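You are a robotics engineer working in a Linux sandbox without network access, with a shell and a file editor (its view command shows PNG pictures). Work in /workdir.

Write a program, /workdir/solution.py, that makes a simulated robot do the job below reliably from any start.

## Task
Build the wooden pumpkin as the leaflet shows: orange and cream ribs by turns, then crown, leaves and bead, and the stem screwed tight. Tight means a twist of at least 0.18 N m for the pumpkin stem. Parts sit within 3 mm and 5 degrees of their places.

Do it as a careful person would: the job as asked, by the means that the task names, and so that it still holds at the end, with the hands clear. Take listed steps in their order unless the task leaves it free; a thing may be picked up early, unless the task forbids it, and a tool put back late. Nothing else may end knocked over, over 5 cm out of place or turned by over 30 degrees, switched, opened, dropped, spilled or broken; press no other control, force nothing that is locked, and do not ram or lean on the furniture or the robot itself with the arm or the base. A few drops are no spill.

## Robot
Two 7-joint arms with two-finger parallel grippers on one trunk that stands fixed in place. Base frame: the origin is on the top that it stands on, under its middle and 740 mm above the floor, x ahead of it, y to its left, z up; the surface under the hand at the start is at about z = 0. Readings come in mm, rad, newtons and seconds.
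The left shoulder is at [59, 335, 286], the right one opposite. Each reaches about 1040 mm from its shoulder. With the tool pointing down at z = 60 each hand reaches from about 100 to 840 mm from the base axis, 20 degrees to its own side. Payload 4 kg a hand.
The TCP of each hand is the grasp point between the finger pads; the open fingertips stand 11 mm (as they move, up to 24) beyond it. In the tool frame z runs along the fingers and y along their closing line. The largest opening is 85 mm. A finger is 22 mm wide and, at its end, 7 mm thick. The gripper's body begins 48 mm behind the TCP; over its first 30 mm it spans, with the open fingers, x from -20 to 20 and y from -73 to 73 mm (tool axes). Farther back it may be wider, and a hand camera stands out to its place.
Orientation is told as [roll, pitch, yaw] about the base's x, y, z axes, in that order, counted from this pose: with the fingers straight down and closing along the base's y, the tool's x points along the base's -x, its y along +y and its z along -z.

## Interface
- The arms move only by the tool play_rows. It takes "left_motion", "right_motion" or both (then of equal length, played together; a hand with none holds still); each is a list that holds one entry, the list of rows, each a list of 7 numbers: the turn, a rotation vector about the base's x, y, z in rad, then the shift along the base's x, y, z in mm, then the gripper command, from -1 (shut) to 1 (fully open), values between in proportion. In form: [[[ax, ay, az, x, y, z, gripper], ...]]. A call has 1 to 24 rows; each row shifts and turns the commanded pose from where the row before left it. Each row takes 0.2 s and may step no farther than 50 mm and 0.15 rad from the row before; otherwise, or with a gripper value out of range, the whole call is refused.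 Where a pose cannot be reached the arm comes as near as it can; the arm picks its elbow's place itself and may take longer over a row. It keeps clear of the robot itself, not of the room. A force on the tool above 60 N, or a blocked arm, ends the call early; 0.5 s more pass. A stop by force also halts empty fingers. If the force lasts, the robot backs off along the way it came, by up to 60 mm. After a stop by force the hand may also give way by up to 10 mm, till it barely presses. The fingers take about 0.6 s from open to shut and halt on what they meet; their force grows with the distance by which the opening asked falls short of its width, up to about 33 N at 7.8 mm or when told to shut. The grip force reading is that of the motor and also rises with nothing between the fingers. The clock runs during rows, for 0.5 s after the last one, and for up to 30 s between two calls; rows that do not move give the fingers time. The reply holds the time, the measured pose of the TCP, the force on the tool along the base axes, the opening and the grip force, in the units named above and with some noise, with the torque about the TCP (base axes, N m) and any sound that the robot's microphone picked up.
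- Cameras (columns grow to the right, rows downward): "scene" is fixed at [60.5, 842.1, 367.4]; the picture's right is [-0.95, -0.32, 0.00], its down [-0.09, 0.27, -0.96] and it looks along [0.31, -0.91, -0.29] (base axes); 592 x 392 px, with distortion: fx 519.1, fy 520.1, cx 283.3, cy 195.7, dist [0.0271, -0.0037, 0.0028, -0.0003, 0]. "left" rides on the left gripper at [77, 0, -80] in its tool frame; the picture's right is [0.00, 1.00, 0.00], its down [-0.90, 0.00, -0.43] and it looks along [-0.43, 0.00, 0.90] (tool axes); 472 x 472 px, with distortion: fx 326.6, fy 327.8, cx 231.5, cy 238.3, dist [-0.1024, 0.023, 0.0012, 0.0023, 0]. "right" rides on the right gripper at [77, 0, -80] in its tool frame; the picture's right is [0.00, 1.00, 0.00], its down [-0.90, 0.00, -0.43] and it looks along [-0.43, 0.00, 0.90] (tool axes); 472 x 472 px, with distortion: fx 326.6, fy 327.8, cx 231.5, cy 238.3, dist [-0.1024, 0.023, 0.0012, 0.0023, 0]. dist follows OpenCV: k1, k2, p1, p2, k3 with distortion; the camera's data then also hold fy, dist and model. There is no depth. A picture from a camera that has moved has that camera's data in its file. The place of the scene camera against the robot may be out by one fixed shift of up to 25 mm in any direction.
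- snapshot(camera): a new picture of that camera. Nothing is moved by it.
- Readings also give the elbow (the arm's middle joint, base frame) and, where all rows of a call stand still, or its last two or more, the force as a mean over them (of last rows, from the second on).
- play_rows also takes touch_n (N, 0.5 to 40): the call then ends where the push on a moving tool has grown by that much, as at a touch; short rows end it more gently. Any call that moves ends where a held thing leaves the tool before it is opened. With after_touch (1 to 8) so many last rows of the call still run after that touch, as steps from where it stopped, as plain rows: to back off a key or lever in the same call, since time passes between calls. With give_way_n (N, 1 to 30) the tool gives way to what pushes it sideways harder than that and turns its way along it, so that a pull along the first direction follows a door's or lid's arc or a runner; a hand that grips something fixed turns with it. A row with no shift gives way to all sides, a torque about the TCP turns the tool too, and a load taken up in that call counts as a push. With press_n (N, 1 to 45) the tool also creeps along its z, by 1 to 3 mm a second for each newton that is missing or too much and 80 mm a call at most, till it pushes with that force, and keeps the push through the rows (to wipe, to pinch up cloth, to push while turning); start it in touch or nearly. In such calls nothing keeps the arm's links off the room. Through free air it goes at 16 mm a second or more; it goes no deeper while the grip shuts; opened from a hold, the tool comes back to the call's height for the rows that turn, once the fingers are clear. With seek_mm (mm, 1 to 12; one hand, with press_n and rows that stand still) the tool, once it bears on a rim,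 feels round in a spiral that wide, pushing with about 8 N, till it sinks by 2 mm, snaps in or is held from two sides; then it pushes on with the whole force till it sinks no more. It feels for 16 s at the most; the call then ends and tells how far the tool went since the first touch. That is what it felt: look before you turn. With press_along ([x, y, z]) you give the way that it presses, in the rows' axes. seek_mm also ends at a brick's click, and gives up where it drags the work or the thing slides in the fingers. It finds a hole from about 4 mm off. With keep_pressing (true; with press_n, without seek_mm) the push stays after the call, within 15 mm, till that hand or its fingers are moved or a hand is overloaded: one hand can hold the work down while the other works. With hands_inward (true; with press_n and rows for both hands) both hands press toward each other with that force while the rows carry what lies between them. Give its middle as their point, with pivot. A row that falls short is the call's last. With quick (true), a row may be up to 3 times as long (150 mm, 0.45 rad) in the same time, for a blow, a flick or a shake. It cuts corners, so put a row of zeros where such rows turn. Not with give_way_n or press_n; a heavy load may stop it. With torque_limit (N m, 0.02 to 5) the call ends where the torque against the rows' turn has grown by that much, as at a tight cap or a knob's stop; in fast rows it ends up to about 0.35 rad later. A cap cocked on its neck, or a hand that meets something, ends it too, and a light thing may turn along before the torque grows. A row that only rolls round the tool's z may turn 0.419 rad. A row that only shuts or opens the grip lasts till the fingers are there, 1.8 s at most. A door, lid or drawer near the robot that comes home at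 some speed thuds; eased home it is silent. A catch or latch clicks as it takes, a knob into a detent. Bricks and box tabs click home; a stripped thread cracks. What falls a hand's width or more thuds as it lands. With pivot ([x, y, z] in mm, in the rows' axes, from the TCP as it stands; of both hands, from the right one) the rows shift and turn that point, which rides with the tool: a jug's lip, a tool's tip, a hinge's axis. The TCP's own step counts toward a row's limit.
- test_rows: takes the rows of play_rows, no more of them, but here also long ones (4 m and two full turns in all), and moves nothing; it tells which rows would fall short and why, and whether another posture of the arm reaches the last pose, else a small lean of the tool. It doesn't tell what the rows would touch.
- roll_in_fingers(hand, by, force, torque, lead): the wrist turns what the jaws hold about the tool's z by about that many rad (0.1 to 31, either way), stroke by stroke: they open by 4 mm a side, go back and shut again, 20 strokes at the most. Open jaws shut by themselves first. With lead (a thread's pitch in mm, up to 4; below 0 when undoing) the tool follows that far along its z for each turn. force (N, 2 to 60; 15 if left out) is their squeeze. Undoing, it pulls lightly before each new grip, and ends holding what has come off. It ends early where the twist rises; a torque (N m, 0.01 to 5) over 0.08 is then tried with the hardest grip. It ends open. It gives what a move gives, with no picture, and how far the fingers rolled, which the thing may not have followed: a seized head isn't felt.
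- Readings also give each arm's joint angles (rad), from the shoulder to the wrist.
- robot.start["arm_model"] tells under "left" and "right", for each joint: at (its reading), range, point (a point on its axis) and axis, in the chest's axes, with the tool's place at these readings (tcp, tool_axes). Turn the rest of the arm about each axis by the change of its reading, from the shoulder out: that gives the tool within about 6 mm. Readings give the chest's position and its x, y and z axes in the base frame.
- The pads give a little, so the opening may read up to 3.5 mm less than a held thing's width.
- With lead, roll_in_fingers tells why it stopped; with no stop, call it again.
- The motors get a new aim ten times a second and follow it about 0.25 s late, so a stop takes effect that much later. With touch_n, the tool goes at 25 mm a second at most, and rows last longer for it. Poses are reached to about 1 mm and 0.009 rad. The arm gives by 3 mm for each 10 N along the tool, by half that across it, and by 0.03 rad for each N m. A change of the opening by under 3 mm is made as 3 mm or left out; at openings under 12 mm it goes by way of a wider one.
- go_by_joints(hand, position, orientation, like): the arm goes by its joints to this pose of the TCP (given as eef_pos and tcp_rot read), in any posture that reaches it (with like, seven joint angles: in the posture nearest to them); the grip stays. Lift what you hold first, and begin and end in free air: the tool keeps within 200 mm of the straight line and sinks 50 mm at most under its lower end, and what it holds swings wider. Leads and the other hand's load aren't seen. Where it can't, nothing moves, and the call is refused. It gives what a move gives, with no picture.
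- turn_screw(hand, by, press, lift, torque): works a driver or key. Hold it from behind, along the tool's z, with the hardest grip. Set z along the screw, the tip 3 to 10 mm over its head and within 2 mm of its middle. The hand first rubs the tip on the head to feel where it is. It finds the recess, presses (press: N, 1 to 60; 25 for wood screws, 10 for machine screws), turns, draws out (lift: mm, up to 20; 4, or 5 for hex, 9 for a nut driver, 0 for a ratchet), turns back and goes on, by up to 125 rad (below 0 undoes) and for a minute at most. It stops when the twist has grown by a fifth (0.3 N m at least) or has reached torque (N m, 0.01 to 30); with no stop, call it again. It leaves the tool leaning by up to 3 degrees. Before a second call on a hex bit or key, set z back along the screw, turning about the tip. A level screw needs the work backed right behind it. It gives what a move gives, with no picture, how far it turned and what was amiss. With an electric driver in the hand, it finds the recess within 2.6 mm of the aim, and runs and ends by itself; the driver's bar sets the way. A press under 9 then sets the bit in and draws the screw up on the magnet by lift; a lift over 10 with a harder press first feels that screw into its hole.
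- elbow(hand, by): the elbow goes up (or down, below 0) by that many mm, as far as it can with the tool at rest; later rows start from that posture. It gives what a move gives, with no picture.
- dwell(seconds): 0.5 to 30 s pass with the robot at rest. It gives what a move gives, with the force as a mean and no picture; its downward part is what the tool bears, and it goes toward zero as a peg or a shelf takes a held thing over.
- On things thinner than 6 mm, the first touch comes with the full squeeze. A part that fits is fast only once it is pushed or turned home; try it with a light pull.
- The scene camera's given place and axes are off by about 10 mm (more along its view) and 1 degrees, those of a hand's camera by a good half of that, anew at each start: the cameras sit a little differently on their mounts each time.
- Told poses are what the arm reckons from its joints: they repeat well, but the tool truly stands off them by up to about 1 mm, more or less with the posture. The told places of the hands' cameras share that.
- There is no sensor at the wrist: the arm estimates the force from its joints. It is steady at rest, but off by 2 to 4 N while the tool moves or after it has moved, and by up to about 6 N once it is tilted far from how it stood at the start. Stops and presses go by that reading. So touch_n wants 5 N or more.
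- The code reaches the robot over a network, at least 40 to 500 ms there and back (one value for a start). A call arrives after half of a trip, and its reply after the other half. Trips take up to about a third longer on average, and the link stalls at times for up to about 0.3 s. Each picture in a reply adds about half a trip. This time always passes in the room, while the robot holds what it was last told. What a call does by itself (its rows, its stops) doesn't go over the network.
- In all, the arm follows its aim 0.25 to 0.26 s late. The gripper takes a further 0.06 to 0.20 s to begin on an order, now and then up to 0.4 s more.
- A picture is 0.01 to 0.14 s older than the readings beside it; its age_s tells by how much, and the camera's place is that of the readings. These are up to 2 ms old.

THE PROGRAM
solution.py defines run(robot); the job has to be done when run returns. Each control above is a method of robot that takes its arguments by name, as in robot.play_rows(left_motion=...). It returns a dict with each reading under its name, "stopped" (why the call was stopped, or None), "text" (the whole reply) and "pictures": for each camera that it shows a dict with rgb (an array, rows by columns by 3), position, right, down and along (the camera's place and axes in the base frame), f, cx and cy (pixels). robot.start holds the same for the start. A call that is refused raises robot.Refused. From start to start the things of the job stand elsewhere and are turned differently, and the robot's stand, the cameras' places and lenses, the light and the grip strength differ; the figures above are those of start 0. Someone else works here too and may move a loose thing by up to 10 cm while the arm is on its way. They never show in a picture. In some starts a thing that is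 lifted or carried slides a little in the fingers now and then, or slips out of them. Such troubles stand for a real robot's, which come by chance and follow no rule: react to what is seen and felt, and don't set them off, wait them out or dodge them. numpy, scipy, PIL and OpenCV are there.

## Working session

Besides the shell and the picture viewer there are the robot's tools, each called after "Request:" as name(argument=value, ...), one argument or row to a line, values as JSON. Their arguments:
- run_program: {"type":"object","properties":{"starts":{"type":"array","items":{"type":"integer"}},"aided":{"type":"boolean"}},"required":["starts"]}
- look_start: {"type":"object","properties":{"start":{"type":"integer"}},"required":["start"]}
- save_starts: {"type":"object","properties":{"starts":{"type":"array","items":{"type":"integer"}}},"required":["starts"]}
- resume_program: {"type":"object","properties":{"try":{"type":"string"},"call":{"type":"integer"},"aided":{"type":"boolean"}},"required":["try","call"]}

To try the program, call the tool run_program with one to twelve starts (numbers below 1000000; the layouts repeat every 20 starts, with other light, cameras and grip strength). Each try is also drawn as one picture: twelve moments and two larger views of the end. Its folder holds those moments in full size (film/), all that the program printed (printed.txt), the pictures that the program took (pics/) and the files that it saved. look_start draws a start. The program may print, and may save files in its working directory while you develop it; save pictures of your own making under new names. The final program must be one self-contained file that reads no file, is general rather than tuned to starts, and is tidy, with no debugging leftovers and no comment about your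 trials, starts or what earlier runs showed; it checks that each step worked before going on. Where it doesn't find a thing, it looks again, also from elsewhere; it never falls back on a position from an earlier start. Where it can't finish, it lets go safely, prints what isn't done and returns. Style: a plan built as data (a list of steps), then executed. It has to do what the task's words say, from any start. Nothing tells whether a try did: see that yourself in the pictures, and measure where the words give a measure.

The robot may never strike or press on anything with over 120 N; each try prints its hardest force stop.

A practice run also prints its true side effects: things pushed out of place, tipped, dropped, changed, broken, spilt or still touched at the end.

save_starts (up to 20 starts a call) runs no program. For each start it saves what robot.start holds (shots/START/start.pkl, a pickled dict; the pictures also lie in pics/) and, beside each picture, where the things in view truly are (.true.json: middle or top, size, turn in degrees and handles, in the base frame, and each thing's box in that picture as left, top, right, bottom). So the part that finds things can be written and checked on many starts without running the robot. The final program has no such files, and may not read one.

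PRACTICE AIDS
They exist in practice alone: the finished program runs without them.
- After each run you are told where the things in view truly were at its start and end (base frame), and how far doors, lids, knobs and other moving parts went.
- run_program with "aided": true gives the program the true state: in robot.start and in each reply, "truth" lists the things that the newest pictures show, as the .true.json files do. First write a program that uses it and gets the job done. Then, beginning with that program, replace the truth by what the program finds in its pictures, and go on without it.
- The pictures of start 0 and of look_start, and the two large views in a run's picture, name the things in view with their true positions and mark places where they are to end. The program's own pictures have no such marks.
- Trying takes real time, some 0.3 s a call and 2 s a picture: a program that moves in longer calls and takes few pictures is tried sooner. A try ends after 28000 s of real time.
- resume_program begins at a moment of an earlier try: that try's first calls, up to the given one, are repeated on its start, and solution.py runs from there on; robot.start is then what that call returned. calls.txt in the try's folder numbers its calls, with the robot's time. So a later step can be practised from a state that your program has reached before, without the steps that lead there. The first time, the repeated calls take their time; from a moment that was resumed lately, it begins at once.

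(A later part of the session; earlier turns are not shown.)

```bash
cd /workdir && cat src/l_plan.py && cat src/i_watching.py
```

```text
# ------------------------------------------------------------------ the plan

def withdraw(shop, hand):
    """Draws a hand back from close quarters: a load straight up, empty fingers back the way they point."""
    if room_along(shop, hand, [hand.pose], hand.width, shop.around(hand), carried_points(hand)) < 10:
        hand.move(shift(z=60) @ hand.aim if hand.load else hand.aim @ shift(z=-60), step=6)


def persist(shop, action, patience=12):
    """Does something until it has worked, setting things right after each mishap."""
    lost, mishaps = [], 0
    while True:
        try:
            if mishaps:
                withdraw(shop, shop.working)
            while lost:
                find_again(shop, lost[-1])
                lost.pop()
            return action()
        except (Failed, shop.robot.Refused) as mishap:
            log("MISHAP", repr(mishap), "call", shop.robot.n)
            checkpoint(shop, "mishap")
            mishaps += 3 if isinstance(mishap, NoWay) else 1
            if mishaps >= patience:
                raise
            if isinstance(mishap, Lost) and mishap.thing not in lost:
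                lost.append(mishap.thing)
            if isinstance(mishap, NoWay):
                for hand in shop.hands:
                    hand.rest, hand.spare_rest = hand.spare_rest, hand.rest


def survey(shop):
    """Finds everything on the bench, and how the hands' cameras sit."""
    for hand in shop.hands:
        hand.glide(shift(z=50) @ hand.aim, step=30)
        hand.swing_to(flat(375, hand.outward * 240, hand.outward * radians(30), 430) @ DOWN)
    views = []
    for lookout in LOOKOUTS:
        for hand in shop.hands:
            views += look_round(hand, lookout)
            hand.tint = bench_tint([view for view in views if view.hand is hand])
        if size_up(shop, views, ["leaflet", "base", "orange rack", "cream rack"]):
            break
    else:
        raise NoWay("the leaflet, the base and the racks are not all to be seen")
    for hand in reversed(shop.hands):
        persist(shop, partial(calibrate, shop, hand))
    size_up(shop, views, ["leaflet"])
    for name in ("orange rack", "cream rack", "crown", "large leaf", "small leaf", "bead", "stem"):
        persist(shop, partial(search, shop, shop.things[name], views))


def free_slots(shop, rib):
    """The slots in which this rib keeps the colours by turns."""
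    taken = {round(yaw_of(part.place) / SLOT_ANGLE) % 10: part.colours for part in shop.room.on(shop.base)}
    return [turn(z=slot * SLOT_ANGLE) for slot in range(10) if slot not in taken
            and all((colours == rib.colours) == ((slot - other) % 2 == 0) for other, colours in taken.items())]


def on_rod(height, reference="orange rib 1", angles=range(0, 360, 15)):
    """The places on the rod at this height, pointing at these angles from a part that is already fitted."""
    def places(shop, _):
        return [flat(0, 0, yaw_of(shop.things[reference].seat.place) + radians(angle), height) for angle in angles]
    return places


Step = namedtuple("Step", "action part details")
PLAN = [
    *(Step(bring, f"{colour} rib {number}", [free_slots]) for colour in ("orange", "cream") for number in range(1, 6)),
    Step(bring, "crown", [on_rod(134)]),
    Step(bring, "large leaf", [on_rod(146, "orange rib 1", range(206, 566, 72))]),
    Step(straighten, "large leaf", []),
    Step(bring, "small leaf", [on_rod(154, "large leaf", [131])]),
    Step(straighten, "small leaf", []),
    Step(bring, "bead", [on_rod(162)]),
    Step(bring, "stem", [on_rod(180)]),
    Step(tighten, "stem", []),
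]


def carry_out(shop, steps):
    """Takes these steps; one that is already done, and still holds, takes no time."""
    for action, part, details in steps:
        action(shop, shop.things[part], *details)


def stand_clear(shop):
    """Puts down whatever a hand still holds and takes both hands away from the work."""
    for hand in shop.hands:
        with suppress(Failed, shop.robot.Refused):
            withdraw(shop, hand)
            if hand.load:
                put_aside(shop, hand.load)
        with suppress(Failed, shop.robot.Refused):
            rest(shop, hand)


def build(shop):
    """Works through the plan. Prints what is not done if it has to give up."""
    done = 0
    try:
        survey(shop)
        checkpoint(shop, "surveyed")
        while done < len(PLAN):
            persist(shop, partial(carry_out, shop, PLAN[:done + 1]))
            done += 1
    except (Failed, shop.robot.Refused) as reason:
        log("STOPPED", reason)
        print(f"Stopped: {reason}.")
        print("Not done:", ", ".join(f"{step.action.__name__} {step.part}" for step in PLAN[done:]))


def run(robot):
    shop = Shop(robot)
    build(shop)
    if shop.room.wall is not None:
        stand_clear(shop)


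# ------------------------------------------------------------------ measuring where things are

def family(shop, thing):
    return [thing, *shop.room.on(thing)]


def in_the_way(shop, thing):
    """Everything else that may hide a thing."""
    held = [(hand.load.shape, hand.load.pose) for hand in shop.hands if hand.load not in (None, thing)]
    held += [(finger_shape(round(hand.width)), hand.pose) for hand in shop.hands if hand.load is thing]
    return shop.room.placed(family(shop, thing)) + shop.room.fixed + held


def fit_on_bench(shop, thing, view, reach=0.0, swing=0.0):
    """Fits a thing that rests on the bench to a picture, first searching that far round its last known pose."""
    shape, others, pose = shop.room.whole(thing), in_the_way(shop, thing), thing.pose
    if thing.shape in (BASE, RACK):
        pose = level(pose)
        spread = (3, 3, 1, 0, 0, 0.05) if view.hand.calibrated else (8, 8, 8, 0.02, 0.02, 0.1)
    else:
        spread = (3, 3, 0, 0, 0, 0.1 * (shape not in ROUND))
    if reach:
        poses = nearby_poses(pose, shape.middle, reach, swing * (spread[5] > 0), int(reach / 1.7))
        pose = best_pose(view, shape, poses, others)
    return fit_pose([view], shape, pose, spread, others)


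def seen(fit):
    return fit.share > 0.5 and fit.count >= 25


# The pictures that calibrate a camera: how the tool leans and how far off the camera is.
CALIBRATION_VIEWS = [((0, 0), 290), ((-20, 0), 250), ((0, 20), 240), ((20, 0), 250), ((0, -20), 290), ((-20, 0), 240)]


def calibrate(shop, hand):
    """Finds how the hand's camera sits on its mount, from pictures of the base from several sides."""
    base, first, views, matches = shop.base, level(shop.base.pose), [], []

    def errors(guess):
        pose, mounting = first @ flat(*guess[:3]), nudge(guess[3:])
        edges = [found.weight * misfit(view, pose, found, view.told @ mounting) for view, found in zip(views, matches)]
        return np.concatenate([*edges, guess / [30, 30, 1, 3, 3, 3, 0.005, 0.005, 0.005]])

    hand.grip(85)
    guess, hand.mounting = np.zeros(9), np.eye(4)
    for lean, distance in CALIBRATION_VIEWS:
        view = look_at(shop, carry(base.pose, (0, 0, 60)), distance, leaning(lean, views), [hand], [base])
        fit = fit_on_bench(shop, base, view, 26, SLOT_ANGLE / 2)
        log("   calibrate", hand.side, round(fit.share, 2), fit.count, fit.pose[:3, 3])
        if not seen(fit):
            raise Lost(base)
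        pose = fit.pose @ turn(z=SLOT_ANGLE * round(wrap(yaw_of(base.pose) - yaw_of(fit.pose)) / SLOT_ANGLE))
        views.append(view)
        matches.append(match_edges(view, BASE, pose, in_the_way(shop, base), 0))
        for tolerance in (5.0, 0.6):
            result = least_squares(errors, guess, loss="soft_l1", f_scale=tolerance, x_scale="jac")
            guess = result.x
        base.put(first @ flat(*guess[:3]))
        hand.mounting = nudge(guess[3:])
    log("   mounting", guess[3:6], 1000 * guess[6:], np.quantile(np.abs(result.fun), 0.8))
    if np.quantile(np.abs(result.fun), 0.8) > 1.2:
        raise Failed("the pictures of the base do not agree")
    hand.calibrated = True


def measure(shop, thing, view):
    """Takes the pose of a thing on the bench from a close picture."""
    fit = fit_on_bench(shop, thing, view, 8 * (thing.shape not in (BASE, RACK)), 0.15)
    log("   measure", thing.name, round(fit.share, 2), fit.count, (inv(thing.pose) @ fit.pose)[:3, 3], 1000 * turn_between(thing.pose, fit.pose))
    if not seen(fit):
        raise Lost(thing)
    thing.put(fit.pose)


def sits(shop, thing, view):
    """Whether a part is to be seen in its seat. A leaf may droop and be turned there; its turn is noted."""
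    loose, seat, others = thing.shape in LEAVES, thing.seat.pose, in_the_way(shop, thing)
    if loose:
        poses = [seat @ turn(z=yaw) @ turn(y=droop) for yaw in (0, -0.15, 0.15, -0.3, 0.3) for droop in (0, 0.14)]
        fits = [fit_pose([view], thing.shape, pose, (1, 1, 3, 0.04, 0.2, 0.1), others, seat) for pose in poses]
        fit = max(fits, key=lambda fit: fit.count)
    else:
        fit = fit_pose([view], thing.shape, seat, (1, 1, 3, 0.03, 0.03, 0.03), others)
    off = inv(seat) @ fit.pose
    log("   sits", thing.name, round(fit.share, 2), fit.count, carry(off, thing.shape.middle) - thing.shape.middle, 1000 * turn_between(np.eye(4), off), true_offset(shop, None, thing.seat.pose, thing))
    if loose:
        thing.put(thing.seat.place @ turn(z=yaw_of(off)), thing.seat.support)
    point = np.zeros(3) if loose else thing.shape.middle
    return fit.share > 0.72 and fit.count >= 20 and abs((carry(off, point) - point)[2]) < 3.5


def slid_pose(view, thing, pads, others):
    """Of the poses to which a part can slide between the pads, the one that suits the picture best."""
    pose = thing.pose
    if thing.shape not in (RIB, STEM):
        swivels = np.linspace(-0.26, 0.26, 27) if thing.shape in LEAVES else [0]
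        poses = np.array([pads @ shift(x, y) @ inv(pads) @ pose @ turn(z=swivel)
                          for x, y, swivel in itertools.product(range(-12, 13), (-1.5, 0, 1.5), swivels)])
        return best_pose(view, thing.shape, poses, others)
    for reach in (24, 5):
        parts = np.linspace(-reach, reach, 17)
        slides = np.array([shift(x, 0, z) @ turn(y=tip) for x, z, tip in itertools.product(parts, parts, parts / 65)])
        pose = best_pose(view, thing.shape, pads @ slides @ inv(pads) @ pose, others, 1 + reach / 12)
    return pose


def fit_in_hand(shop, hand, view, spread, search=False):
    """Fits the hand's load to a picture, from where it was in the fingers or after a search."""
    thing, pads, others = hand.load, hand.pose @ shift(z=fingertip(hand.width) - 8), in_the_way(shop, hand.load)
    pose = slid_pose(view, thing, pads, others) if search else thing.pose
    fit = fit_pose([view], thing.shape, pose, spread, others, pads)
    log("   hold", thing.name, round(fit.share, 2), fit.count, (inv(pads) @ fit.pose @ inv(thing.pose) @ pads)[:3, 3], 1000 * turn_between(np.eye(4), inv(pads) @ fit.pose @ inv(thing.pose) @ pads), "width", hand.width, true_offset(shop, hand, fit.pose))
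    return fit


def edge_on(hand):
    """Whether the hand holds a rib by its faces, so that its own camera sees only the rib's edge."""
    return hand.load.shape is RIB and abs(hand.load.place[1, 1]) > 0.9


def check_hold(shop, hand, view):
    """Corrects the load's pose in the fingers from the hand's own picture. Tells whether that was enough.

    Of a rib's edge only the offset across its plane is trusted; a slide within that plane is merely noticed.
    """
    thing = hand.load
    if edge_on(hand):
        fit = fit_in_hand(shop, hand, view, (2, 1, 2, 0, 0, 0))
        enough = fit.share > 0.5 and norm(carry(fit.pose, thing.shape.middle) - thing.middle) < 3.2
        fit = fit_in_hand(shop, hand, view, (0, 1, 0, 0, 0, 0))
    else:
        spread = (2, 1, 1 if thing.shape in (RIB, STEM) else 0.6, 0.015, 0.04, 0.05)
        fit = fit_in_hand(shop, hand, view, spread)
        if fit.share < 0.8:
            searched = fit_in_hand(shop, hand, view, spread, True)
            fit = searched if searched.share > fit.share + 0.08 else fit
        enough = seen(fit)
    if seen(fit):
        thing.put(inv(hand.pose) @ fit.pose, hand)
    return enough


def look_from_side(shop, hand):
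    """Measures with the other hand's camera how the load has slid, against the pads in the same picture."""
    def face_on(cameras):
        facing = np.abs(cameras[:, :3, 2] @ hand.pose[:3, 1])
        return np.where(facing > 0.72, 8 - 8 * facing, np.inf)

    thing, other = hand.load, shop.other(hand)
    view = look_at(shop, thing.middle, 230, face_on, [other])
    hand.wait()
    fit = fit_in_hand(shop, hand, view, (3, 1.5, 3, 0, 0.1, 0), True)
    tool = hand.pose @ shift(y=hand.pose[:3, 1] @ (carry(fit.pose, thing.shape.middle) - thing.middle))
    pads = fit_pose([view], pad_shape(hand.width), tool, (2, 0, 2, 0, 0, 0),
                    [(thing.shape, fit.pose), (knuckle_shape(hand.width), tool)], tool)
    log("   side pads", round(pads.share, 2), pads.count, (inv(hand.pose) @ pads.pose)[:3, 3])
    if not seen(fit):
        raise NoWay(f"the {thing.name} is not to be seen from the side")
    thing.put(inv(pads.pose if pads.share > 0.5 and pads.count > 15 else tool) @ fit.pose, hand)


def look_over_load(shop, hand):
    """Has the other hand look at the load: where it is, else held up in front of the robot."""
    here = hand.aim
    try:
        look_from_side(shop, hand)
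    except NoWay:
        poses = np.array([flat(400, 120 * hand.outward, radians(yaw), 400) @ DOWN for yaw in range(0, 360, 30)])
        costs = effort(hand, poses)[0] + 3 * np.abs(poses[:, 1, 0])
        travel(shop, hand, poses[costs.argmin()])
        with suppress(NoWay):
            look_from_side(shop, hand)
    travel(shop, hand, here)


def know_hold(shop, hand, view):
    if not check_hold(shop, hand, view) and hand.load.shape is RIB:
        look_over_load(shop, hand)
```

```bash
cd /workdir && cat src/k_fitting.py
```

```text
# ------------------------------------------------------------------ taking, passing and fitting parts

def approach(shop, thing, hand, grasp):
    """Brings a hand to a part, by a last look at it. Tells whether it got there."""
    hand.grip(grasp.opening)
    try:
        travel(shop, hand, thing.pose @ grasp.pose @ STAND_OFF)
    except NoWay:
        thing.misses += 1
        raise
    if thing.support not in shop.hands:
        measure(shop, thing.support or thing, hand.look())
    tool = thing.pose @ grasp.pose
    hand.glide(tool @ shift(z=-32))
    hand.move(tool, step=5, touch_n=9)
    return apart(hand.pose, tool) < 4.5


def close_on(shop, thing, hand, grasp):
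    if arrived := approach(shop, thing, hand, grasp):
        hand.grip(0)
    log("   gripped", arrived, hand.width, grasp.width, FORCE(hand))
    if not arrived or abs(hand.width - grasp.width) > 0.2 * grasp.width + 2:
        hand.grip(grasp.opening)
        hand.move(hand.aim @ STAND_OFF)
        thing.misses += 1
        thing.missed.append(grasp.pose[:3, 3])
        raise Failed(f"the {thing.name} was not taken over") if thing.support in shop.hands else Lost(thing)
    thing.misses = 0


def take(shop, thing, move):
    """Takes a part from the bench, its rack or the other hand."""
    hand, grasp, support = move.hand, move.grasp, thing.support
    close_on(shop, thing, hand, grasp)
    pose, place = thing.pose, inv(hand.pose) @ thing.pose
    closing = turn(*np.cross(place[:3, :3] @ grasp.pose[:3, 1], (0, 1, 0)))
    thing.put(shift(y=-(closing @ place @ grasp.pose)[1, 3]) @ closing @ place, hand)
    hand.load, hand.grasp = thing, grasp
    if support in shop.hands:
        let_go(support)
    else:
        way = way_out(thing, pose, support, hand.aim)
        hand.glide(way[1], step=5)
        hand.glide(way[-1])


def let_go(hand):
    hand.load = None
    hand.grip(min(hand.width + 10, 85))
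    hand.glide(hand.aim @ STAND_OFF)


def pass_on(shop, thing, move):
    hand = move.hand
    travel(shop, hand, move.goal.pose @ inv(thing.place))
    if not check_hold(shop, hand, hand.look()) or edge_on(hand) or thing.misses:
        look_over_load(shop, hand)
    take(shop, thing, move.goal.taker)


def set_down(shop, thing, move):
    hand, pose = move.hand, move.goal.pose
    travel(shop, hand, way_out(thing, pose, None, pose @ inv(thing.place))[-1])
    know_hold(shop, hand, hand.look())
    if not hand.move(shift(z=8) @ pose @ inv(thing.place), step=5, touch_n=12):
        hand.move(shift(z=-14) @ hand.aim, step=2, touch_n=6)
    thing.put(pose)
    thing.misses = 0
    let_go(hand)
    measure(shop, thing, hand.look())


def hanging(thing, lean):
    """How a held part meets the bench when the hand leans so far to its side."""
    tool = turn(x=lean) @ DOWN
    lowest = carry(tool, np.vstack([carry(thing.place, thing.shape.points), (0, 0, fingertip(0))]))[:, 2].min()
    return shift(*-carry(tool @ thing.place, thing.shape.middle)[:2], -lowest) @ tool @ thing.place


def put_aside(shop, thing):
    """Leaves a held part at a free spot on the bench: in a way in which it rests, else as it hangs in the fingers.

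    A rib is then leant over, so that it falls flat and does not roll away.
    """
    leans = [(-0.9, 0.9), (-0.5, 0.5)] * (thing.shape is RIB) + [(0,)]
    log("NOTE put aside", thing.name, "call", shop.robot.n)
    for restings in (thing.restings, *([hanging(thing, lean) for lean in pair] for pair in leans)):
        if move := choose_move(shop, thing, None, free_stops(shop, thing, restings), holds_of(shop, thing, None)):
            return set_down(shop, thing, move)
    raise NoWay(f"there is no room to put the {thing.name} down")


def drag_out(shop, thing):
    """Draws a part that can't be taken where it is along the bench into the open."""
    hand, drag = choose_drag(shop, thing)
    log("NOTE drag", thing.name, hand.side, drag.kind, round(drag.cost, 2), drag.way, "call", shop.robot.n)
    if approach(shop, thing, hand, drag.grasp):
        hand.grip(0)
        end = shift(*drag.way) @ hand.aim
        if drag.kind == "press":
            hand.press([hand.aim] * 3 + list(pose_line([hand.aim, end], 5.5)[1:]), 7)
        else:
            hand.move(end, step=5, touch_n=11)
        hand.grip(drag.grasp.opening)
        thing.put(shift(*drag.way / 2) @ thing.pose)
    thing.misses = 0
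    hand.move(shift(z=4) @ hand.aim, shift(z=4) @ hand.aim @ STAND_OFF, step=10)
    find_again(shop, thing)


def shift_base(shop):
    """Lifts the base by its rod and sets it down a little farther from what crowds it."""
    base = shop.base
    ways = np.array([(0, 0, 0), *((*way, 0) for way in circle(42, 24))])
    obstacles = shop.room.placed(family(shop, base)) + shop.room.fixed
    room = np.minimum(shop.room.distance(base.middle + ways, obstacles, 200), 170)
    spots = [Spot(shift(*way) @ base.pose, cost=-gain / 3) for way, gain in zip(ways, room - room[0]) if gain > 15]
    holds = [(hand, base.grasps) for hand in shop.hands if hand.load is None]
    move = choose_move(shop, base, Spot(base.place), spots, holds)
    if not move or shop.things["crown"].support is base:
        raise NoWay("there is no room round the pumpkin")
    hand = move.hand
    log("NOTE shift base", hand.side, (move.goal.pose - base.pose)[:3, 3], "call", shop.robot.n)
    close_on(shop, base, hand, move.grasp)
    end = move.goal.pose @ move.grasp.pose
    hand.move(shift(z=12) @ hand.aim, shift(z=12) @ end, end, step=4)
    base.put(move.goal.pose)
    let_go(hand)
    measure(shop, base, hand.look())


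def make_room(shop, thing, goals, turn_of_base):
    """Does something about a part that has no way to its place: puts it down, drags it out or shifts the base."""
    if thing.support in shop.hands:
        return put_aside(shop, thing)
    remedies = [partial(drag_out, shop, thing), partial(shift_base, shop)]
    if thing.support or not last_moves(shop, thing, goals):
        remedies.pop(0)
    elif turn_of_base and norm(thing.middle - shop.base.middle) < 220:
        remedies.reverse()
    for remedy in remedies:
        with suppress(NoWay):
            return remedy()
    raise NoWay(f"no hand has a way to bring the {thing.name}")


def steer(hand, tip, goal):
    """Brings a point of the load over a goal. The joints stick, so it goes by what they read."""
    for _ in range(3):
        error = (goal - carry(hand.load.pose, tip))[:2]
        if norm(error) < 0.35:
            break
        hand.glide(shift(*error * (0.9 if norm(error) > 1 else 0.7)) @ hand.aim)


def height_over(seat, hand):
    return (inv(seat) @ hand.load.pose)[2, 3]


def sink(hand, seat, height, force=7):
    """Lowers the load toward a height over its seat till it is held up. Tells how high it is then."""
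    hand.move(shift(z=height - height_over(seat, hand)) @ hand.aim, step=2, touch_n=force)
    log("      sink to", round(height, 1), carry(inv(seat) @ hand.load.pose, RIB_TABS).ravel() - RIB_TABS.ravel() if hand.load.shape is RIB else (inv(seat) @ hand.load.pose)[:3, 3], FORCE(hand), True)
    return height_over(seat, hand)


def sink_rib(hand, seat):
    """Lowers a rib into its slots; if only the upper tab catches, it circles a little under a light push."""
    height = sink(hand, seat, -5)
    for radius in (1.2, 2.0):
        if 2.2 < height < TAB_LENGTH - 1.2:
            ring = [seat[:3, :3] @ (x, 0.7 * y, 0) for x, y in circle(radius, 8)]
            hand.press([shift(*way) @ hand.aim for way in ring] + [hand.aim] * 2, 9)
            height = height_over(seat, hand)
            log("      sink to wiggle", carry(inv(seat) @ hand.load.pose, RIB_TABS).ravel() - RIB_TABS.ravel(), FORCE(hand), True)
    return abs(height) < 2.5


def sink_on_rod(hand, seat, entry):
    """Lowers a part over the rod; if it bears on the rod's end, it feels round for its hole."""
    shape = hand.load.shape
    passed = entry - (1.7 if shape is STEM else 3.3)
    if sink(hand, seat, entry - 10) > passed:
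        hand.press([hand.aim] * 2, 8, seek_mm=3)
        log("      seek", height_over(seat, hand), FORCE(hand))
    if shape is STEM or height_over(seat, hand) > passed:
        return height_over(seat, hand) < passed
    end = 8 if shape is CROWN else -2.5
    return height_over(seat, hand) < end + 4 or sink(hand, seat, end, 12) < end + 6


def sight_pumpkin(shop, hand):
    view = hand.look()
    measure(shop, shop.base, view)
    return view


def enter(shop, hand, place, offset):
    """One try at lowering the load into its place, aiming beside it by the offset. Tells whether it went in."""
    thing = hand.load
    tip, entry = (RIB_TABS.mean(0), TAB_LENGTH) if thing.shape is RIB else (np.zeros(3), ROD_TOP - place[2, 3])
    if hand.move(shift(z=entry + 12) @ shop.base.pose @ place @ inv(thing.place), step=5, touch_n=8):
        return False
    check_hold(shop, hand, sight_pumpkin(shop, hand))
    seat = shop.base.pose @ place
    if hand.move(seat @ shift(*offset, entry + 3) @ inv(thing.place), step=3, touch_n=7):
        return False
    steer(hand, tip, carry(seat @ shift(*offset), tip))
    return sink_rib(hand, seat) if thing.shape is RIB else sink_on_rod(hand, seat, entry)


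# Each try: the offset to aim at, and whether the other hand first looks at the load.
TRIES = [((0, 0), False), ((0, 0), True), ((0, 1.2), False), ((0, -1.2), False), ((1.2, 0), True), ((-1.2, 0), False),
         ((-1.2, 1.4), False), ((1.2, -1.4), True), ((1.2, 1.4), False), ((-1.2, -1.4), False)]


def fit_part(shop, thing, move):
    """Brings the held part to its place on the pumpkin and leaves it there."""
    hand, place = move.hand, move.goal.place

    def hover():
        seat = shop.base.pose @ place
        return way_out(thing, seat, shop.base, seat @ inv(thing.place))[-1]

    above = shift(z=ROD_TOP + 20 - carry(hover() @ thing.place, thing.shape.points)[:, 2].min()) @ hover()
    room = room_along(shop, hand, [above], hand.width, shop.around(hand), carried_points(hand))
    travel(shop, hand, above if thing.shape is RIB and room > 5 else hover())
    know_hold(shop, hand, sight_pumpkin(shop, hand))
    travel(shop, hand, hover())
    thing.seat = move.goal
    for offset, look_first in TRIES:
        if look_first and thing.shape is RIB:
            look_over_load(shop, hand)
        if enter(shop, hand, place, offset):
            break
        hand.glide(shift(z=14) @ hand.aim, hover(), step=7)
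    else:
        thing.misses += 2
        raise Failed(f"the {thing.name} does not go in")
    thing.put(place, shop.base)
    let_go(hand)
    if not sits(shop, thing, sight_pumpkin(shop, hand)):
        raise Lost(thing)


def bring(shop, thing, places):
    """Brings a part to one of its places on the pumpkin, by as many moves as it takes."""
    for moves in itertools.count():
        if thing.support is shop.base:
            return
        if moves == 12:
            raise NoWay(f"the {thing.name} gets no nearer to its place")
        goals = [Spot(place, shop.base) for place in places(shop, thing)]
        badly_held = thing.support in shop.hands and thing.misses > 1
        move = None if badly_held else next_move(shop, thing, goals)
        if move is None:
            make_room(shop, thing, goals, moves % 3 == 2)
            continue
        log(thing.name, move.hand.side, "cost", round(move.cost, 2), "to", "hand" if move.goal.taker else "base" if move.goal.support else move.goal.place[:3, 3], "call", shop.robot.n, "t", shop.robot.last["time"], "cpu", round(time.process_time()))
        if move.hand.load is None:
            thing.seat = thing.support and Spot(thing.place, thing.support)
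            take(shop, thing, move)
        (pass_on if move.goal.taker else fit_part if move.goal.support else set_down)(shop, thing, move)
        checkpoint(shop, thing.name)


def turning_grip(shop, part, angle):
    """The hand and the grasp with which a part on the rod is best turned clockwise by this angle."""
    options = []
    for hand in shop.hands:
        for grasp in filter(lambda grasp: grasp.fits, part.grasps):
            start, end = (part.pose @ turn(z=-way) @ grasp.pose for way in (0, angle))
            cost = effort(hand, np.array([start, end]))[0].sum() + grasp.cost
            if np.isfinite(cost):
                options.append((cost, hand, grasp, [start @ STAND_OFF, start, end, end @ STAND_OFF]))
    for _, hand, grasp, corners in sorted(options, key=lambda option: option[0]):
        if room_along(shop, hand, corners, grasp.opening, shop.around(hand, [part])) > 1:
            return hand, grasp
    raise NoWay(f"no hand has room to turn the {part.name}")


def roll(hand, angle, step, **options):
    """Rolls the hand clockwise about its fingers."""
    parts = np.linspace(0, angle, 2 + int(abs(angle) / step))[1:]
    return hand.play([hand.aim @ turn(z=part) for part in parts], **options)


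def straighten(shop, leaf):
    """Turns a leaf on the rod till it points the way it should."""
    for _ in range(3):
        error = yaw_of(inv(leaf.seat.place) @ leaf.place)
        if abs(error) < radians(2.5):
            return
        hand, grasp = turning_grip(shop, leaf, error)
        log("NOTE straighten", leaf.name, np.degrees(error))
        close_on(shop, leaf, hand, grasp)
        hand.glide(leaf.seat.pose @ grasp.pose)
        leaf.put(leaf.seat.place, shop.base)
        let_go(hand)
        if not sits(shop, leaf, sight_pumpkin(shop, hand)):
            raise Lost(leaf)


def base_turned(shop, hand):
    """Whether the base is seen to have turned from where it was. If so, that is noted."""
    fit = fit_on_bench(shop, shop.base, hand.look(), 6, 0.22)
    angle = yaw_of(inv(shop.base.pose) @ fit.pose)
    log("      base turned?", round(fit.share, 2), fit.count, np.degrees(angle).round(1), (fit.pose - shop.base.pose)[:3, 3])
    if turned := seen(fit) and angle < -radians(4):
        shop.base.put(fit.pose)
    return turned


def tighten(shop, stem):
    """Screws the stem down till it turns no more: it forces the fingers apart, or the whole pumpkin turns along.

    Either takes about twice the twist that is asked. The last part of a turn is made in small steps.
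    """
    hand, grasp = turning_grip(shop, stem, STROKE)
    close_on(shop, stem, hand, grasp)
    left, width = STROKE, hand.width
    for _ in range(70):
        to_seat = (stem.place[2, 3] - STEM_SEAT) / PITCH * 2 * np.pi
        angle = min(left, max(to_seat, STROKE / 10))
        if stopped := roll(hand, angle, 0.14):
            raise Failed(stopped)
        stem.put(stem.place @ flat(0, 0, -angle, -PITCH * angle / (2 * np.pi)), shop.base)
        left, width = left - angle, min(width, hand.width)
        log("   stroke", round(to_seat - angle, 2), hand.pose[:3, 3], hand.width, FORCE(hand))
        if to_seat < 0.5 and (hand.width > width + 1.3 or base_turned(shop, hand)):
            let_go(hand)
            return
        if left < 0.01:
            hand.grip(grasp.opening)
            roll(hand, -STROKE, 0.4)
            hand.grip(0)
            left = STROKE
        if hand.width < grasp.width - 5:
            let_go(hand)
            raise Lost(stem)
    let_go(hand)
    raise NoWay("the stem does not get tight")
```

```bash
cd /workdir && cat src/c_vision.py && cat src/b_kit.py
```

```text
# ------------------------------------------------------------------ pictures and edge fitting

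class View:
    """One picture of a hand's camera. Its pose is the told one, corrected by how the camera sits on its mount."""

    def __init__(self, picture, hand):
        self.rgb, self.hand = picture["rgb"], hand
        self.told = np.eye(4)
        axes = np.column_stack([picture[name] for name in ("right", "down", "along")])
        self.told[:3, :3] = Rotation.from_matrix(axes).as_matrix()
        self.told[:3, 3] = picture["position"]
        self.focal = np.array([picture["f"], picture.get("fy", picture["f"])])
        self.centre = np.array([picture["cx"], picture["cy"]])
        self.dist = picture.get("dist", np.zeros(5))
        self.size = np.array(self.rgb.shape[1::-1])
        self.fingers = finger_shape(round(hand.width)), hand.pose

    def blurred(self, blur=0.7):
        return cv2.GaussianBlur(np.float32(self.rgb), (0, 0), blur)

    @property
    def pose(self):
        return self.told @ self.hand.mounting

    def pixels(self, points, pose=None):
        """Where points of the base frame show; those out of sight land far outside the picture."""
        pose = self.pose if pose is None else pose
        local = (points - pose[:3, 3]) @ pose[:3, :3]
        depth = np.maximum(local[..., 2], 1e-3)
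        x, y = np.clip(local[..., 0] / depth, -1.3, 1.3), np.clip(local[..., 1] / depth, -1.3, 1.3)
        k1, k2, p1, p2, k3 = self.dist
        r2 = x * x + y * y
        gain = 1 + r2 * (k1 + r2 * (k2 + r2 * k3))
        bent = np.stack([x * gain + 2 * p1 * x * y + p2 * (r2 + 2 * x * x),
                         y * gain + 2 * p2 * x * y + p1 * (r2 + 2 * y * y)], -1)
        return np.where(local[..., 2:] > 1, self.centre + self.focal * bent, -1000.0)

    def ground(self):
        """For each pixel the point that it looks at in the plane of the bench top; far off if it looks up."""
        pixels = np.float32(np.indices(self.size).T.reshape(-1, 1, 2))
        rays = cv2.undistortPoints((pixels - self.centre) / self.focal, np.eye(3), np.array(self.dist))[:, 0]
        rays = np.column_stack([rays, np.ones(len(rays))]) @ self.pose[:3, :3].T
        eye = self.pose[:3, 3]
        return (eye + rays * eye[2] / np.maximum(-rays[:, 2:], 1e-3)).reshape(*self.size[::-1], 3)

    def shows(self, pixels, border=0.0):
        return ((pixels >= border) & (pixels <= self.size - 1 - border)).all(-1)

    def sample(self, image, pixels):
        """The image's values at an array (rows, columns, 2) of pixel places."""
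        return cv2.remap(image, pixels.astype(np.float32), None, cv2.INTER_LINEAR, borderMode=cv2.BORDER_REPLICATE)


def visible_edges(view, shape, pose, others):
    """The shape's outline and hole rims in this view: points (own frame), outward pixel normals, rim flags."""
    edges, eye = shape.edges, view.pose[:3, 3]
    sight = unit(carry(inv(pose), eye) - edges.point)
    facing, other_facing = (sight * edges.face).sum(1), (sight * edges.other_face).sum(1)
    keep = np.where(edges.rim, facing > 0.3, (facing > 0) != (other_facing > 0))
    point, along, face, other_face, rim = (column[keep] for column in edges)
    placed = carry(pose, point)
    pixels = view.pixels(placed)
    keep = view.shows(pixels, 8) & ~shape.hides(pose, placed, eye, -0.6)
    lifted = placed + 3.0 * unit(eye - placed)
    for other, other_pose in [*others, view.fingers]:
        keep[keep] = ~other.hides(other_pose, lifted[keep], eye, 1.5)
    tangent = view.pixels(carry(pose, point + 0.5 * along)) - pixels
    keep &= norm(tangent, axis=1) > 0.25 * 0.5 * view.focal[0] / norm(eye - placed, axis=1)
    normal = unit(tangent[:, ::-1] * [1, -1])
    outward = np.where(rim[:, None], other_face, unit(face + other_face))
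    normal *= np.sign(((view.pixels(carry(pose, point + 0.5 * outward)) - pixels) * normal).sum(1))[:, None]
    return point[keep], normal[keep], rim[keep]


def edge_strength(step, rim):
    """How well a colour step (outside less inside) stands for an edge: holes must be the darker side."""
    light = step.mean(-1)
    return np.where(rim, np.maximum(-light, 0), np.sqrt(0.35 * light ** 2 + ((step - light[..., None]) ** 2).sum(-1)))


def pivoted(pose, middle, yaw):
    """The pose turned about the upright line through one of its points."""
    centre = carry(pose, middle)
    return shift(*centre) @ turn(z=yaw) @ shift(*-centre) @ pose


def nearby_poses(pose, middle, reach, swing, steps):
    """Poses on the bench within reach of this one and turned by up to swing; the middle one is the pose itself."""
    parts = np.linspace(-1, 1, 2 * steps + 1)
    turns = np.array([pivoted(pose, middle, yaw) for yaw in np.unique(swing * parts)])
    return (np.array([shift(reach * x, reach * y) for x in parts for y in parts])[:, None] @ turns).reshape(-1, 4, 4)


def steps_across(view, image, poses, points, outward):
    """For each pose and each point on the outline, the image's value just outside less that just inside."""
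    pixels = view.pixels(carry(poses, points))
    return view.sample(image, pixels + outward) - view.sample(image, pixels - outward)


def best_pose(view, shape, poses, others, blur=1.5):
    """Of poses that lie close together, the one whose outline meets the most edges in the picture."""
    point, normal, rim = visible_edges(view, shape, poses[len(poses) // 2], others)
    if len(point) < 12:
        return poses[len(poses) // 2]
    some, image = slice(None, None, max(1, len(point) // 300)), view.blurred(blur)
    strengths = (edge_strength(steps_across(view, image, batch, point[some], blur * normal[some]), rim[some])
                 for batch in np.array_split(poses, 1 + len(poses) // 200))
    return poses[np.concatenate([(strength / (strength + 10)).sum(1) for strength in strengths]).argmax()]


Matches = namedtuple("Matches", "point pixel normal weight reach tried")


def match_edges(view, shape, pose, others, within):
    """For each visible edge point, the picture's nearest strong edge within so many mm (or two pixels) across it."""
    point, normal, rim = visible_edges(view, shape, pose, others)
    if not len(point):
        return Matches(point, normal, normal, np.zeros(0), np.zeros(0), 0)
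    placed = carry(pose, point)
    pixels = view.pixels(placed)
    reach = np.clip(within * view.focal[0] / norm(placed - view.pose[:3, 3], axis=1), 2, 14)[:, None]
    offsets = np.arange(-reach.max() - 1.5, reach.max() + 1.51, 0.25)
    lines = pixels[:, None] + offsets[:, None] * normal[:, None]
    aside, image = normal[:, None, ::-1] * [0.8, -0.8], view.blurred()
    profile = sum(view.sample(image, lines + k * aside) for k in (-1, 0, 1)) / 3
    strength = edge_strength(4 * gaussian_filter1d(profile, 2.0, axis=1, order=1, mode="nearest"), rim[:, None])
    peaks = (strength >= np.roll(strength, 1, 1)) & (strength > np.roll(strength, -1, 1)) & (np.abs(offsets) <= reach)
    best = (peaks * strength * np.exp(-0.7 * (offsets / reach) ** 2)).argmax(1).clip(1, len(offsets) - 2)
    rows = np.arange(len(point))
    before, top, after = (strength[rows, best + k] for k in (-1, 0, 1))
    offset = offsets[best] + 0.125 * (before - after) / np.minimum(before - 2 * top + after, -1e-6)
    found = peaks[rows, best] & (top > 2.0)
    weight = top / (top + 5.0)
    return Matches(point[found], (pixels + offset[:, None] * normal)[found], normal[found],
                   weight[found], reach[found, 0], len(point))


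def misfit(view, pose, matches, camera=None):
    """Pixel distances between the matched edges and the model at this pose."""
    return ((view.pixels(carry(pose, matches.point), camera) - matches.pixel) * matches.normal).sum(1)


Fit = namedtuple("Fit", "pose share count")


def fit_pose(views, shape, pose, spread, others=(), axes=None, stages=(3.0, 2.0, 1.0, 0.0)):
    """Moves a shape till its edges meet those in the pictures.

    spread gives the expected error along and about the axes (the base's, through the shape's middle,
    unless a frame is given); zero keeps that freedom fixed. The result tells which share of the
    visible edge was found, and at how many points.
    """
    spread = np.asarray(spread, float)
    free = spread > 0
    axes = shift(*carry(pose, shape.middle)) if axes is None else axes
    start = inv(axes) @ pose

    def posed(amounts):
        change = np.zeros(6)
        change[free] = amounts * spread[free]
        return axes @ nudge(change) @ start

    def errors(amounts):
        moved = posed(amounts)
        return np.concatenate([4.0 * found.weight / found.reach * misfit(view, moved, found) for view, found in matched]
                              + [np.repeat(amounts, 9) / 3])

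    amounts = np.zeros(free.sum())
    for within in stages:
        matched = [(view, match_edges(view, shape, posed(amounts), others, within)) for view in views]
        if free.any():
            amounts = least_squares(errors, amounts, loss="cauchy", max_nfev=25).x
    pose = posed(amounts)
    close = sum(int((np.abs(misfit(view, pose, found)) < 1.2).sum()) for view, found in matched)
    return Fit(pose, close / max(1, sum(found.tried for _, found in matched)), close)

# ------------------------------------------------------------------ the shapes of the kit and of the hand

def curve(knots, count):
    knots = np.array(knots, float)
    run = np.append(0, np.cumsum(norm(np.diff(knots, axis=0), axis=1)))
    return CubicSpline(run, knots)(np.linspace(0, run[-1], count))


def slots(inner, outer, width):
    return [oblong(inner, outer, -width / 2, width / 2) @ turn(z=k * SLOT_ANGLE)[:2, :2].T for k in range(10)]


def leaf(blade):
    """A leaf: a round eye with the hole at the origin, and the blade along x."""
    blade = curve(blade, 22)
    angles = np.linspace(1, -1, 30) * (np.pi - np.arctan2(blade[0, 1], blade[0, 0]))
    eye = norm(blade[0]) * np.column_stack([-np.cos(angles), np.sin(angles)])
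    outline = np.vstack([blade[:0:-1], eye, blade[1:-1] * [1, -1]])
    return Shape(Solid(outline, [0, 8], [circle(HOLE, 16)], plate=True), spacing=5)


SLOT_ANGLE = np.pi / 5
HOLE = 4.3
ROD_TOP = 184.0
UPRIGHT = turn(x=np.pi / 2)
FLIPS = (np.eye(4), turn(z=np.pi))
BASE = Shape(Solid(circle(70, 120), [0, 8]), Solid(circle(68, 120), [8, 24], slots(42.7, 57.3, 6.6)),
             Solid(circle(11, 24), [24, 108]),
             Solid(circle(36, 60), [108, 120], slots(18.7, 31.3, 6.6)),
             Solid(circle(4, 16), [120, ROD_TOP]))

# A rib's frame is that of the base when the rib sits in the slots on the x axis.
RIB_OUTLINE = np.vstack([
    [(40, 24), (43.1, 24), (43.1, 16.7), (44.4, 15.3), (55.8, 15.3), (57.1, 16.7), (57.1, 24)],
    curve([(59.2, 24), (72.8, 32.9), (85.2, 46.5), (93.8, 63.4), (98.1, 85.6), (95.1, 107.8), (84.5, 128.2),
           (69.4, 140.8), (53.3, 143.3), (43.5, 140.8), (36.7, 134)], 50),
    [(16.4, 134), (16.4, 120.2), (19.2, 120.2), (19.2, 114.7), (20.5, 113.4), (29.8, 113.4), (31.1, 114.7),
     (31.1, 120.2)],
    curve([(47.6, 120.3), (57.6, 121), (67.6, 114.5), (75, 103.1), (78.4, 85.4), (75.1, 65.9), (66.3, 51.3),
           (53.6, 41.7), (40, 39.3)], 40)])
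RIB = Shape(Solid(RIB_OUTLINE, [-3, 3], frame=UPRIGHT), spacing=6)
RIB_TABS = np.array([[25.1, 0, 113.4], [50.1, 0, 15.3]])
TAB_LENGTH = 8.7

RACK_SEATS = [shift(0, 42 * k, -9.7) for k in range(-2, 3)]
RACK = Shape(block(3.3, 74.5, -105.3, 105.3, 0, 14), block(3.3, 15, -105.3, 105.3, 14, 97),
             block(3.3, 34.5, -105.3, 105.3, 97, 110), block(29, 51, -127, 127, 0, 4))

CROWN = Shape(Solid(circle(33.1, 72), [0, 12], [circle(HOLE, 16)], plate=True), spacing=5)
LARGE_LEAF = leaf([(7.7, 10.5), (14.2, 15.6), (20.8, 18.7), (28.4, 20), (37.9, 18.9), (47.4, 15), (56.8, 9.2),
                   (66.6, 0)])
SMALL_LEAF = leaf([(8.4, 10.1), (14.2, 13.4), (22.7, 15.1), (32.2, 13.1), (41.7, 8), (50.5, 0)])
BEAD = Shape(Solid(circle(14, 36), [(0, 0.9), (3.5, 0.975), (7, 1), (10.5, 0.975), (14, 0.9)], [circle(HOLE, 16)]),
             spacing=5)
STEM = Shape(Solid(circle(16.1, 6), [(0, 1), (24.5, 0.753), (42.2, 0.78), (45.1, 0.65)]), spacing=5)
ROUND, LEAVES = (BASE, CROWN, BEAD), (LARGE_LEAF, SMALL_LEAF)
FLATS = np.pi / 3  # from one face of the stem to the next
STROKE = 2 * FLATS
STEM_SEAT, PITCH = 176.0, 1.0

# The leaflet on its stand: the origin is the middle of its front edge, and x points to its back.
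LEAFLET = Shape(Solid([(0, 0), (195, 0), (195, 6), (150, 6), (155, 268), (145, 268)], [-212, 212], frame=UPRIGHT))

TRUNK = Shape(Solid(circle(49, 16), [0, 55]), block(-32, 32, -32, 32, 55, 88), block(-112, 72, -26, 26, 85, 106),
              Solid(circle(18, 12), [0, 700], frame=shift(2, 0, 100) @ turn(y=-0.235)),
              block(-190, 30, -120, 120, 780, 1050))


def fingertip(width):
    """How far the fingertips stand beyond the TCP at this opening."""
    return np.sqrt(57.15 ** 2 - (width / 2 - 5.7) ** 2) - 32.8


def pad_shape(width):
    tip, gap = fingertip(width), width / 2
    outline = [(-11, tip - 38), (11, tip - 38), (11, tip - 3), (8, tip), (-8, tip), (-11, tip - 3)]
    return Shape(*(Solid(outline, [gap, gap + 7.2], frame=side @ UPRIGHT) for side in FLIPS))


def knuckle_shape(width):
    tip, gap = fingertip(width), width / 2
    outline = [(gap + 1, tip - 42), (gap + 28, tip - 42), (gap + 34, tip - 52), (64 + 0.14 * width, -66 - 0.35 * width),
               (30, -90), (max(1, 0.3 * gap), -60)]
    return Shape(block(-20, 20, -43, 43, -105, -48),
                 *(Solid(outline, [-19, 19], frame=side @ turn(z=np.pi / 2) @ UPRIGHT) for side in FLIPS))


@lru_cache(maxsize=None)
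def finger_shape(width):
    tip, gap = fingertip(width), width / 2
    return Shape(*pad_shape(width).solids, *knuckle_shape(width).solids,
                 *(block(-8, 8, gap + 7, gap + 14, tip - 42, tip - 6, frame=side) for side in FLIPS))


@lru_cache(maxsize=None)
def hand_shape(width):
    return Shape(*finger_shape(width).solids, Solid(circle(39, 12), [-200, -105]), block(-57, -30, -19, 19, -125, -86),
                 block(35, 84, -45, 45, -170, -138), block(62, 102, -15, 15, -119, -85), spacing=7)
```

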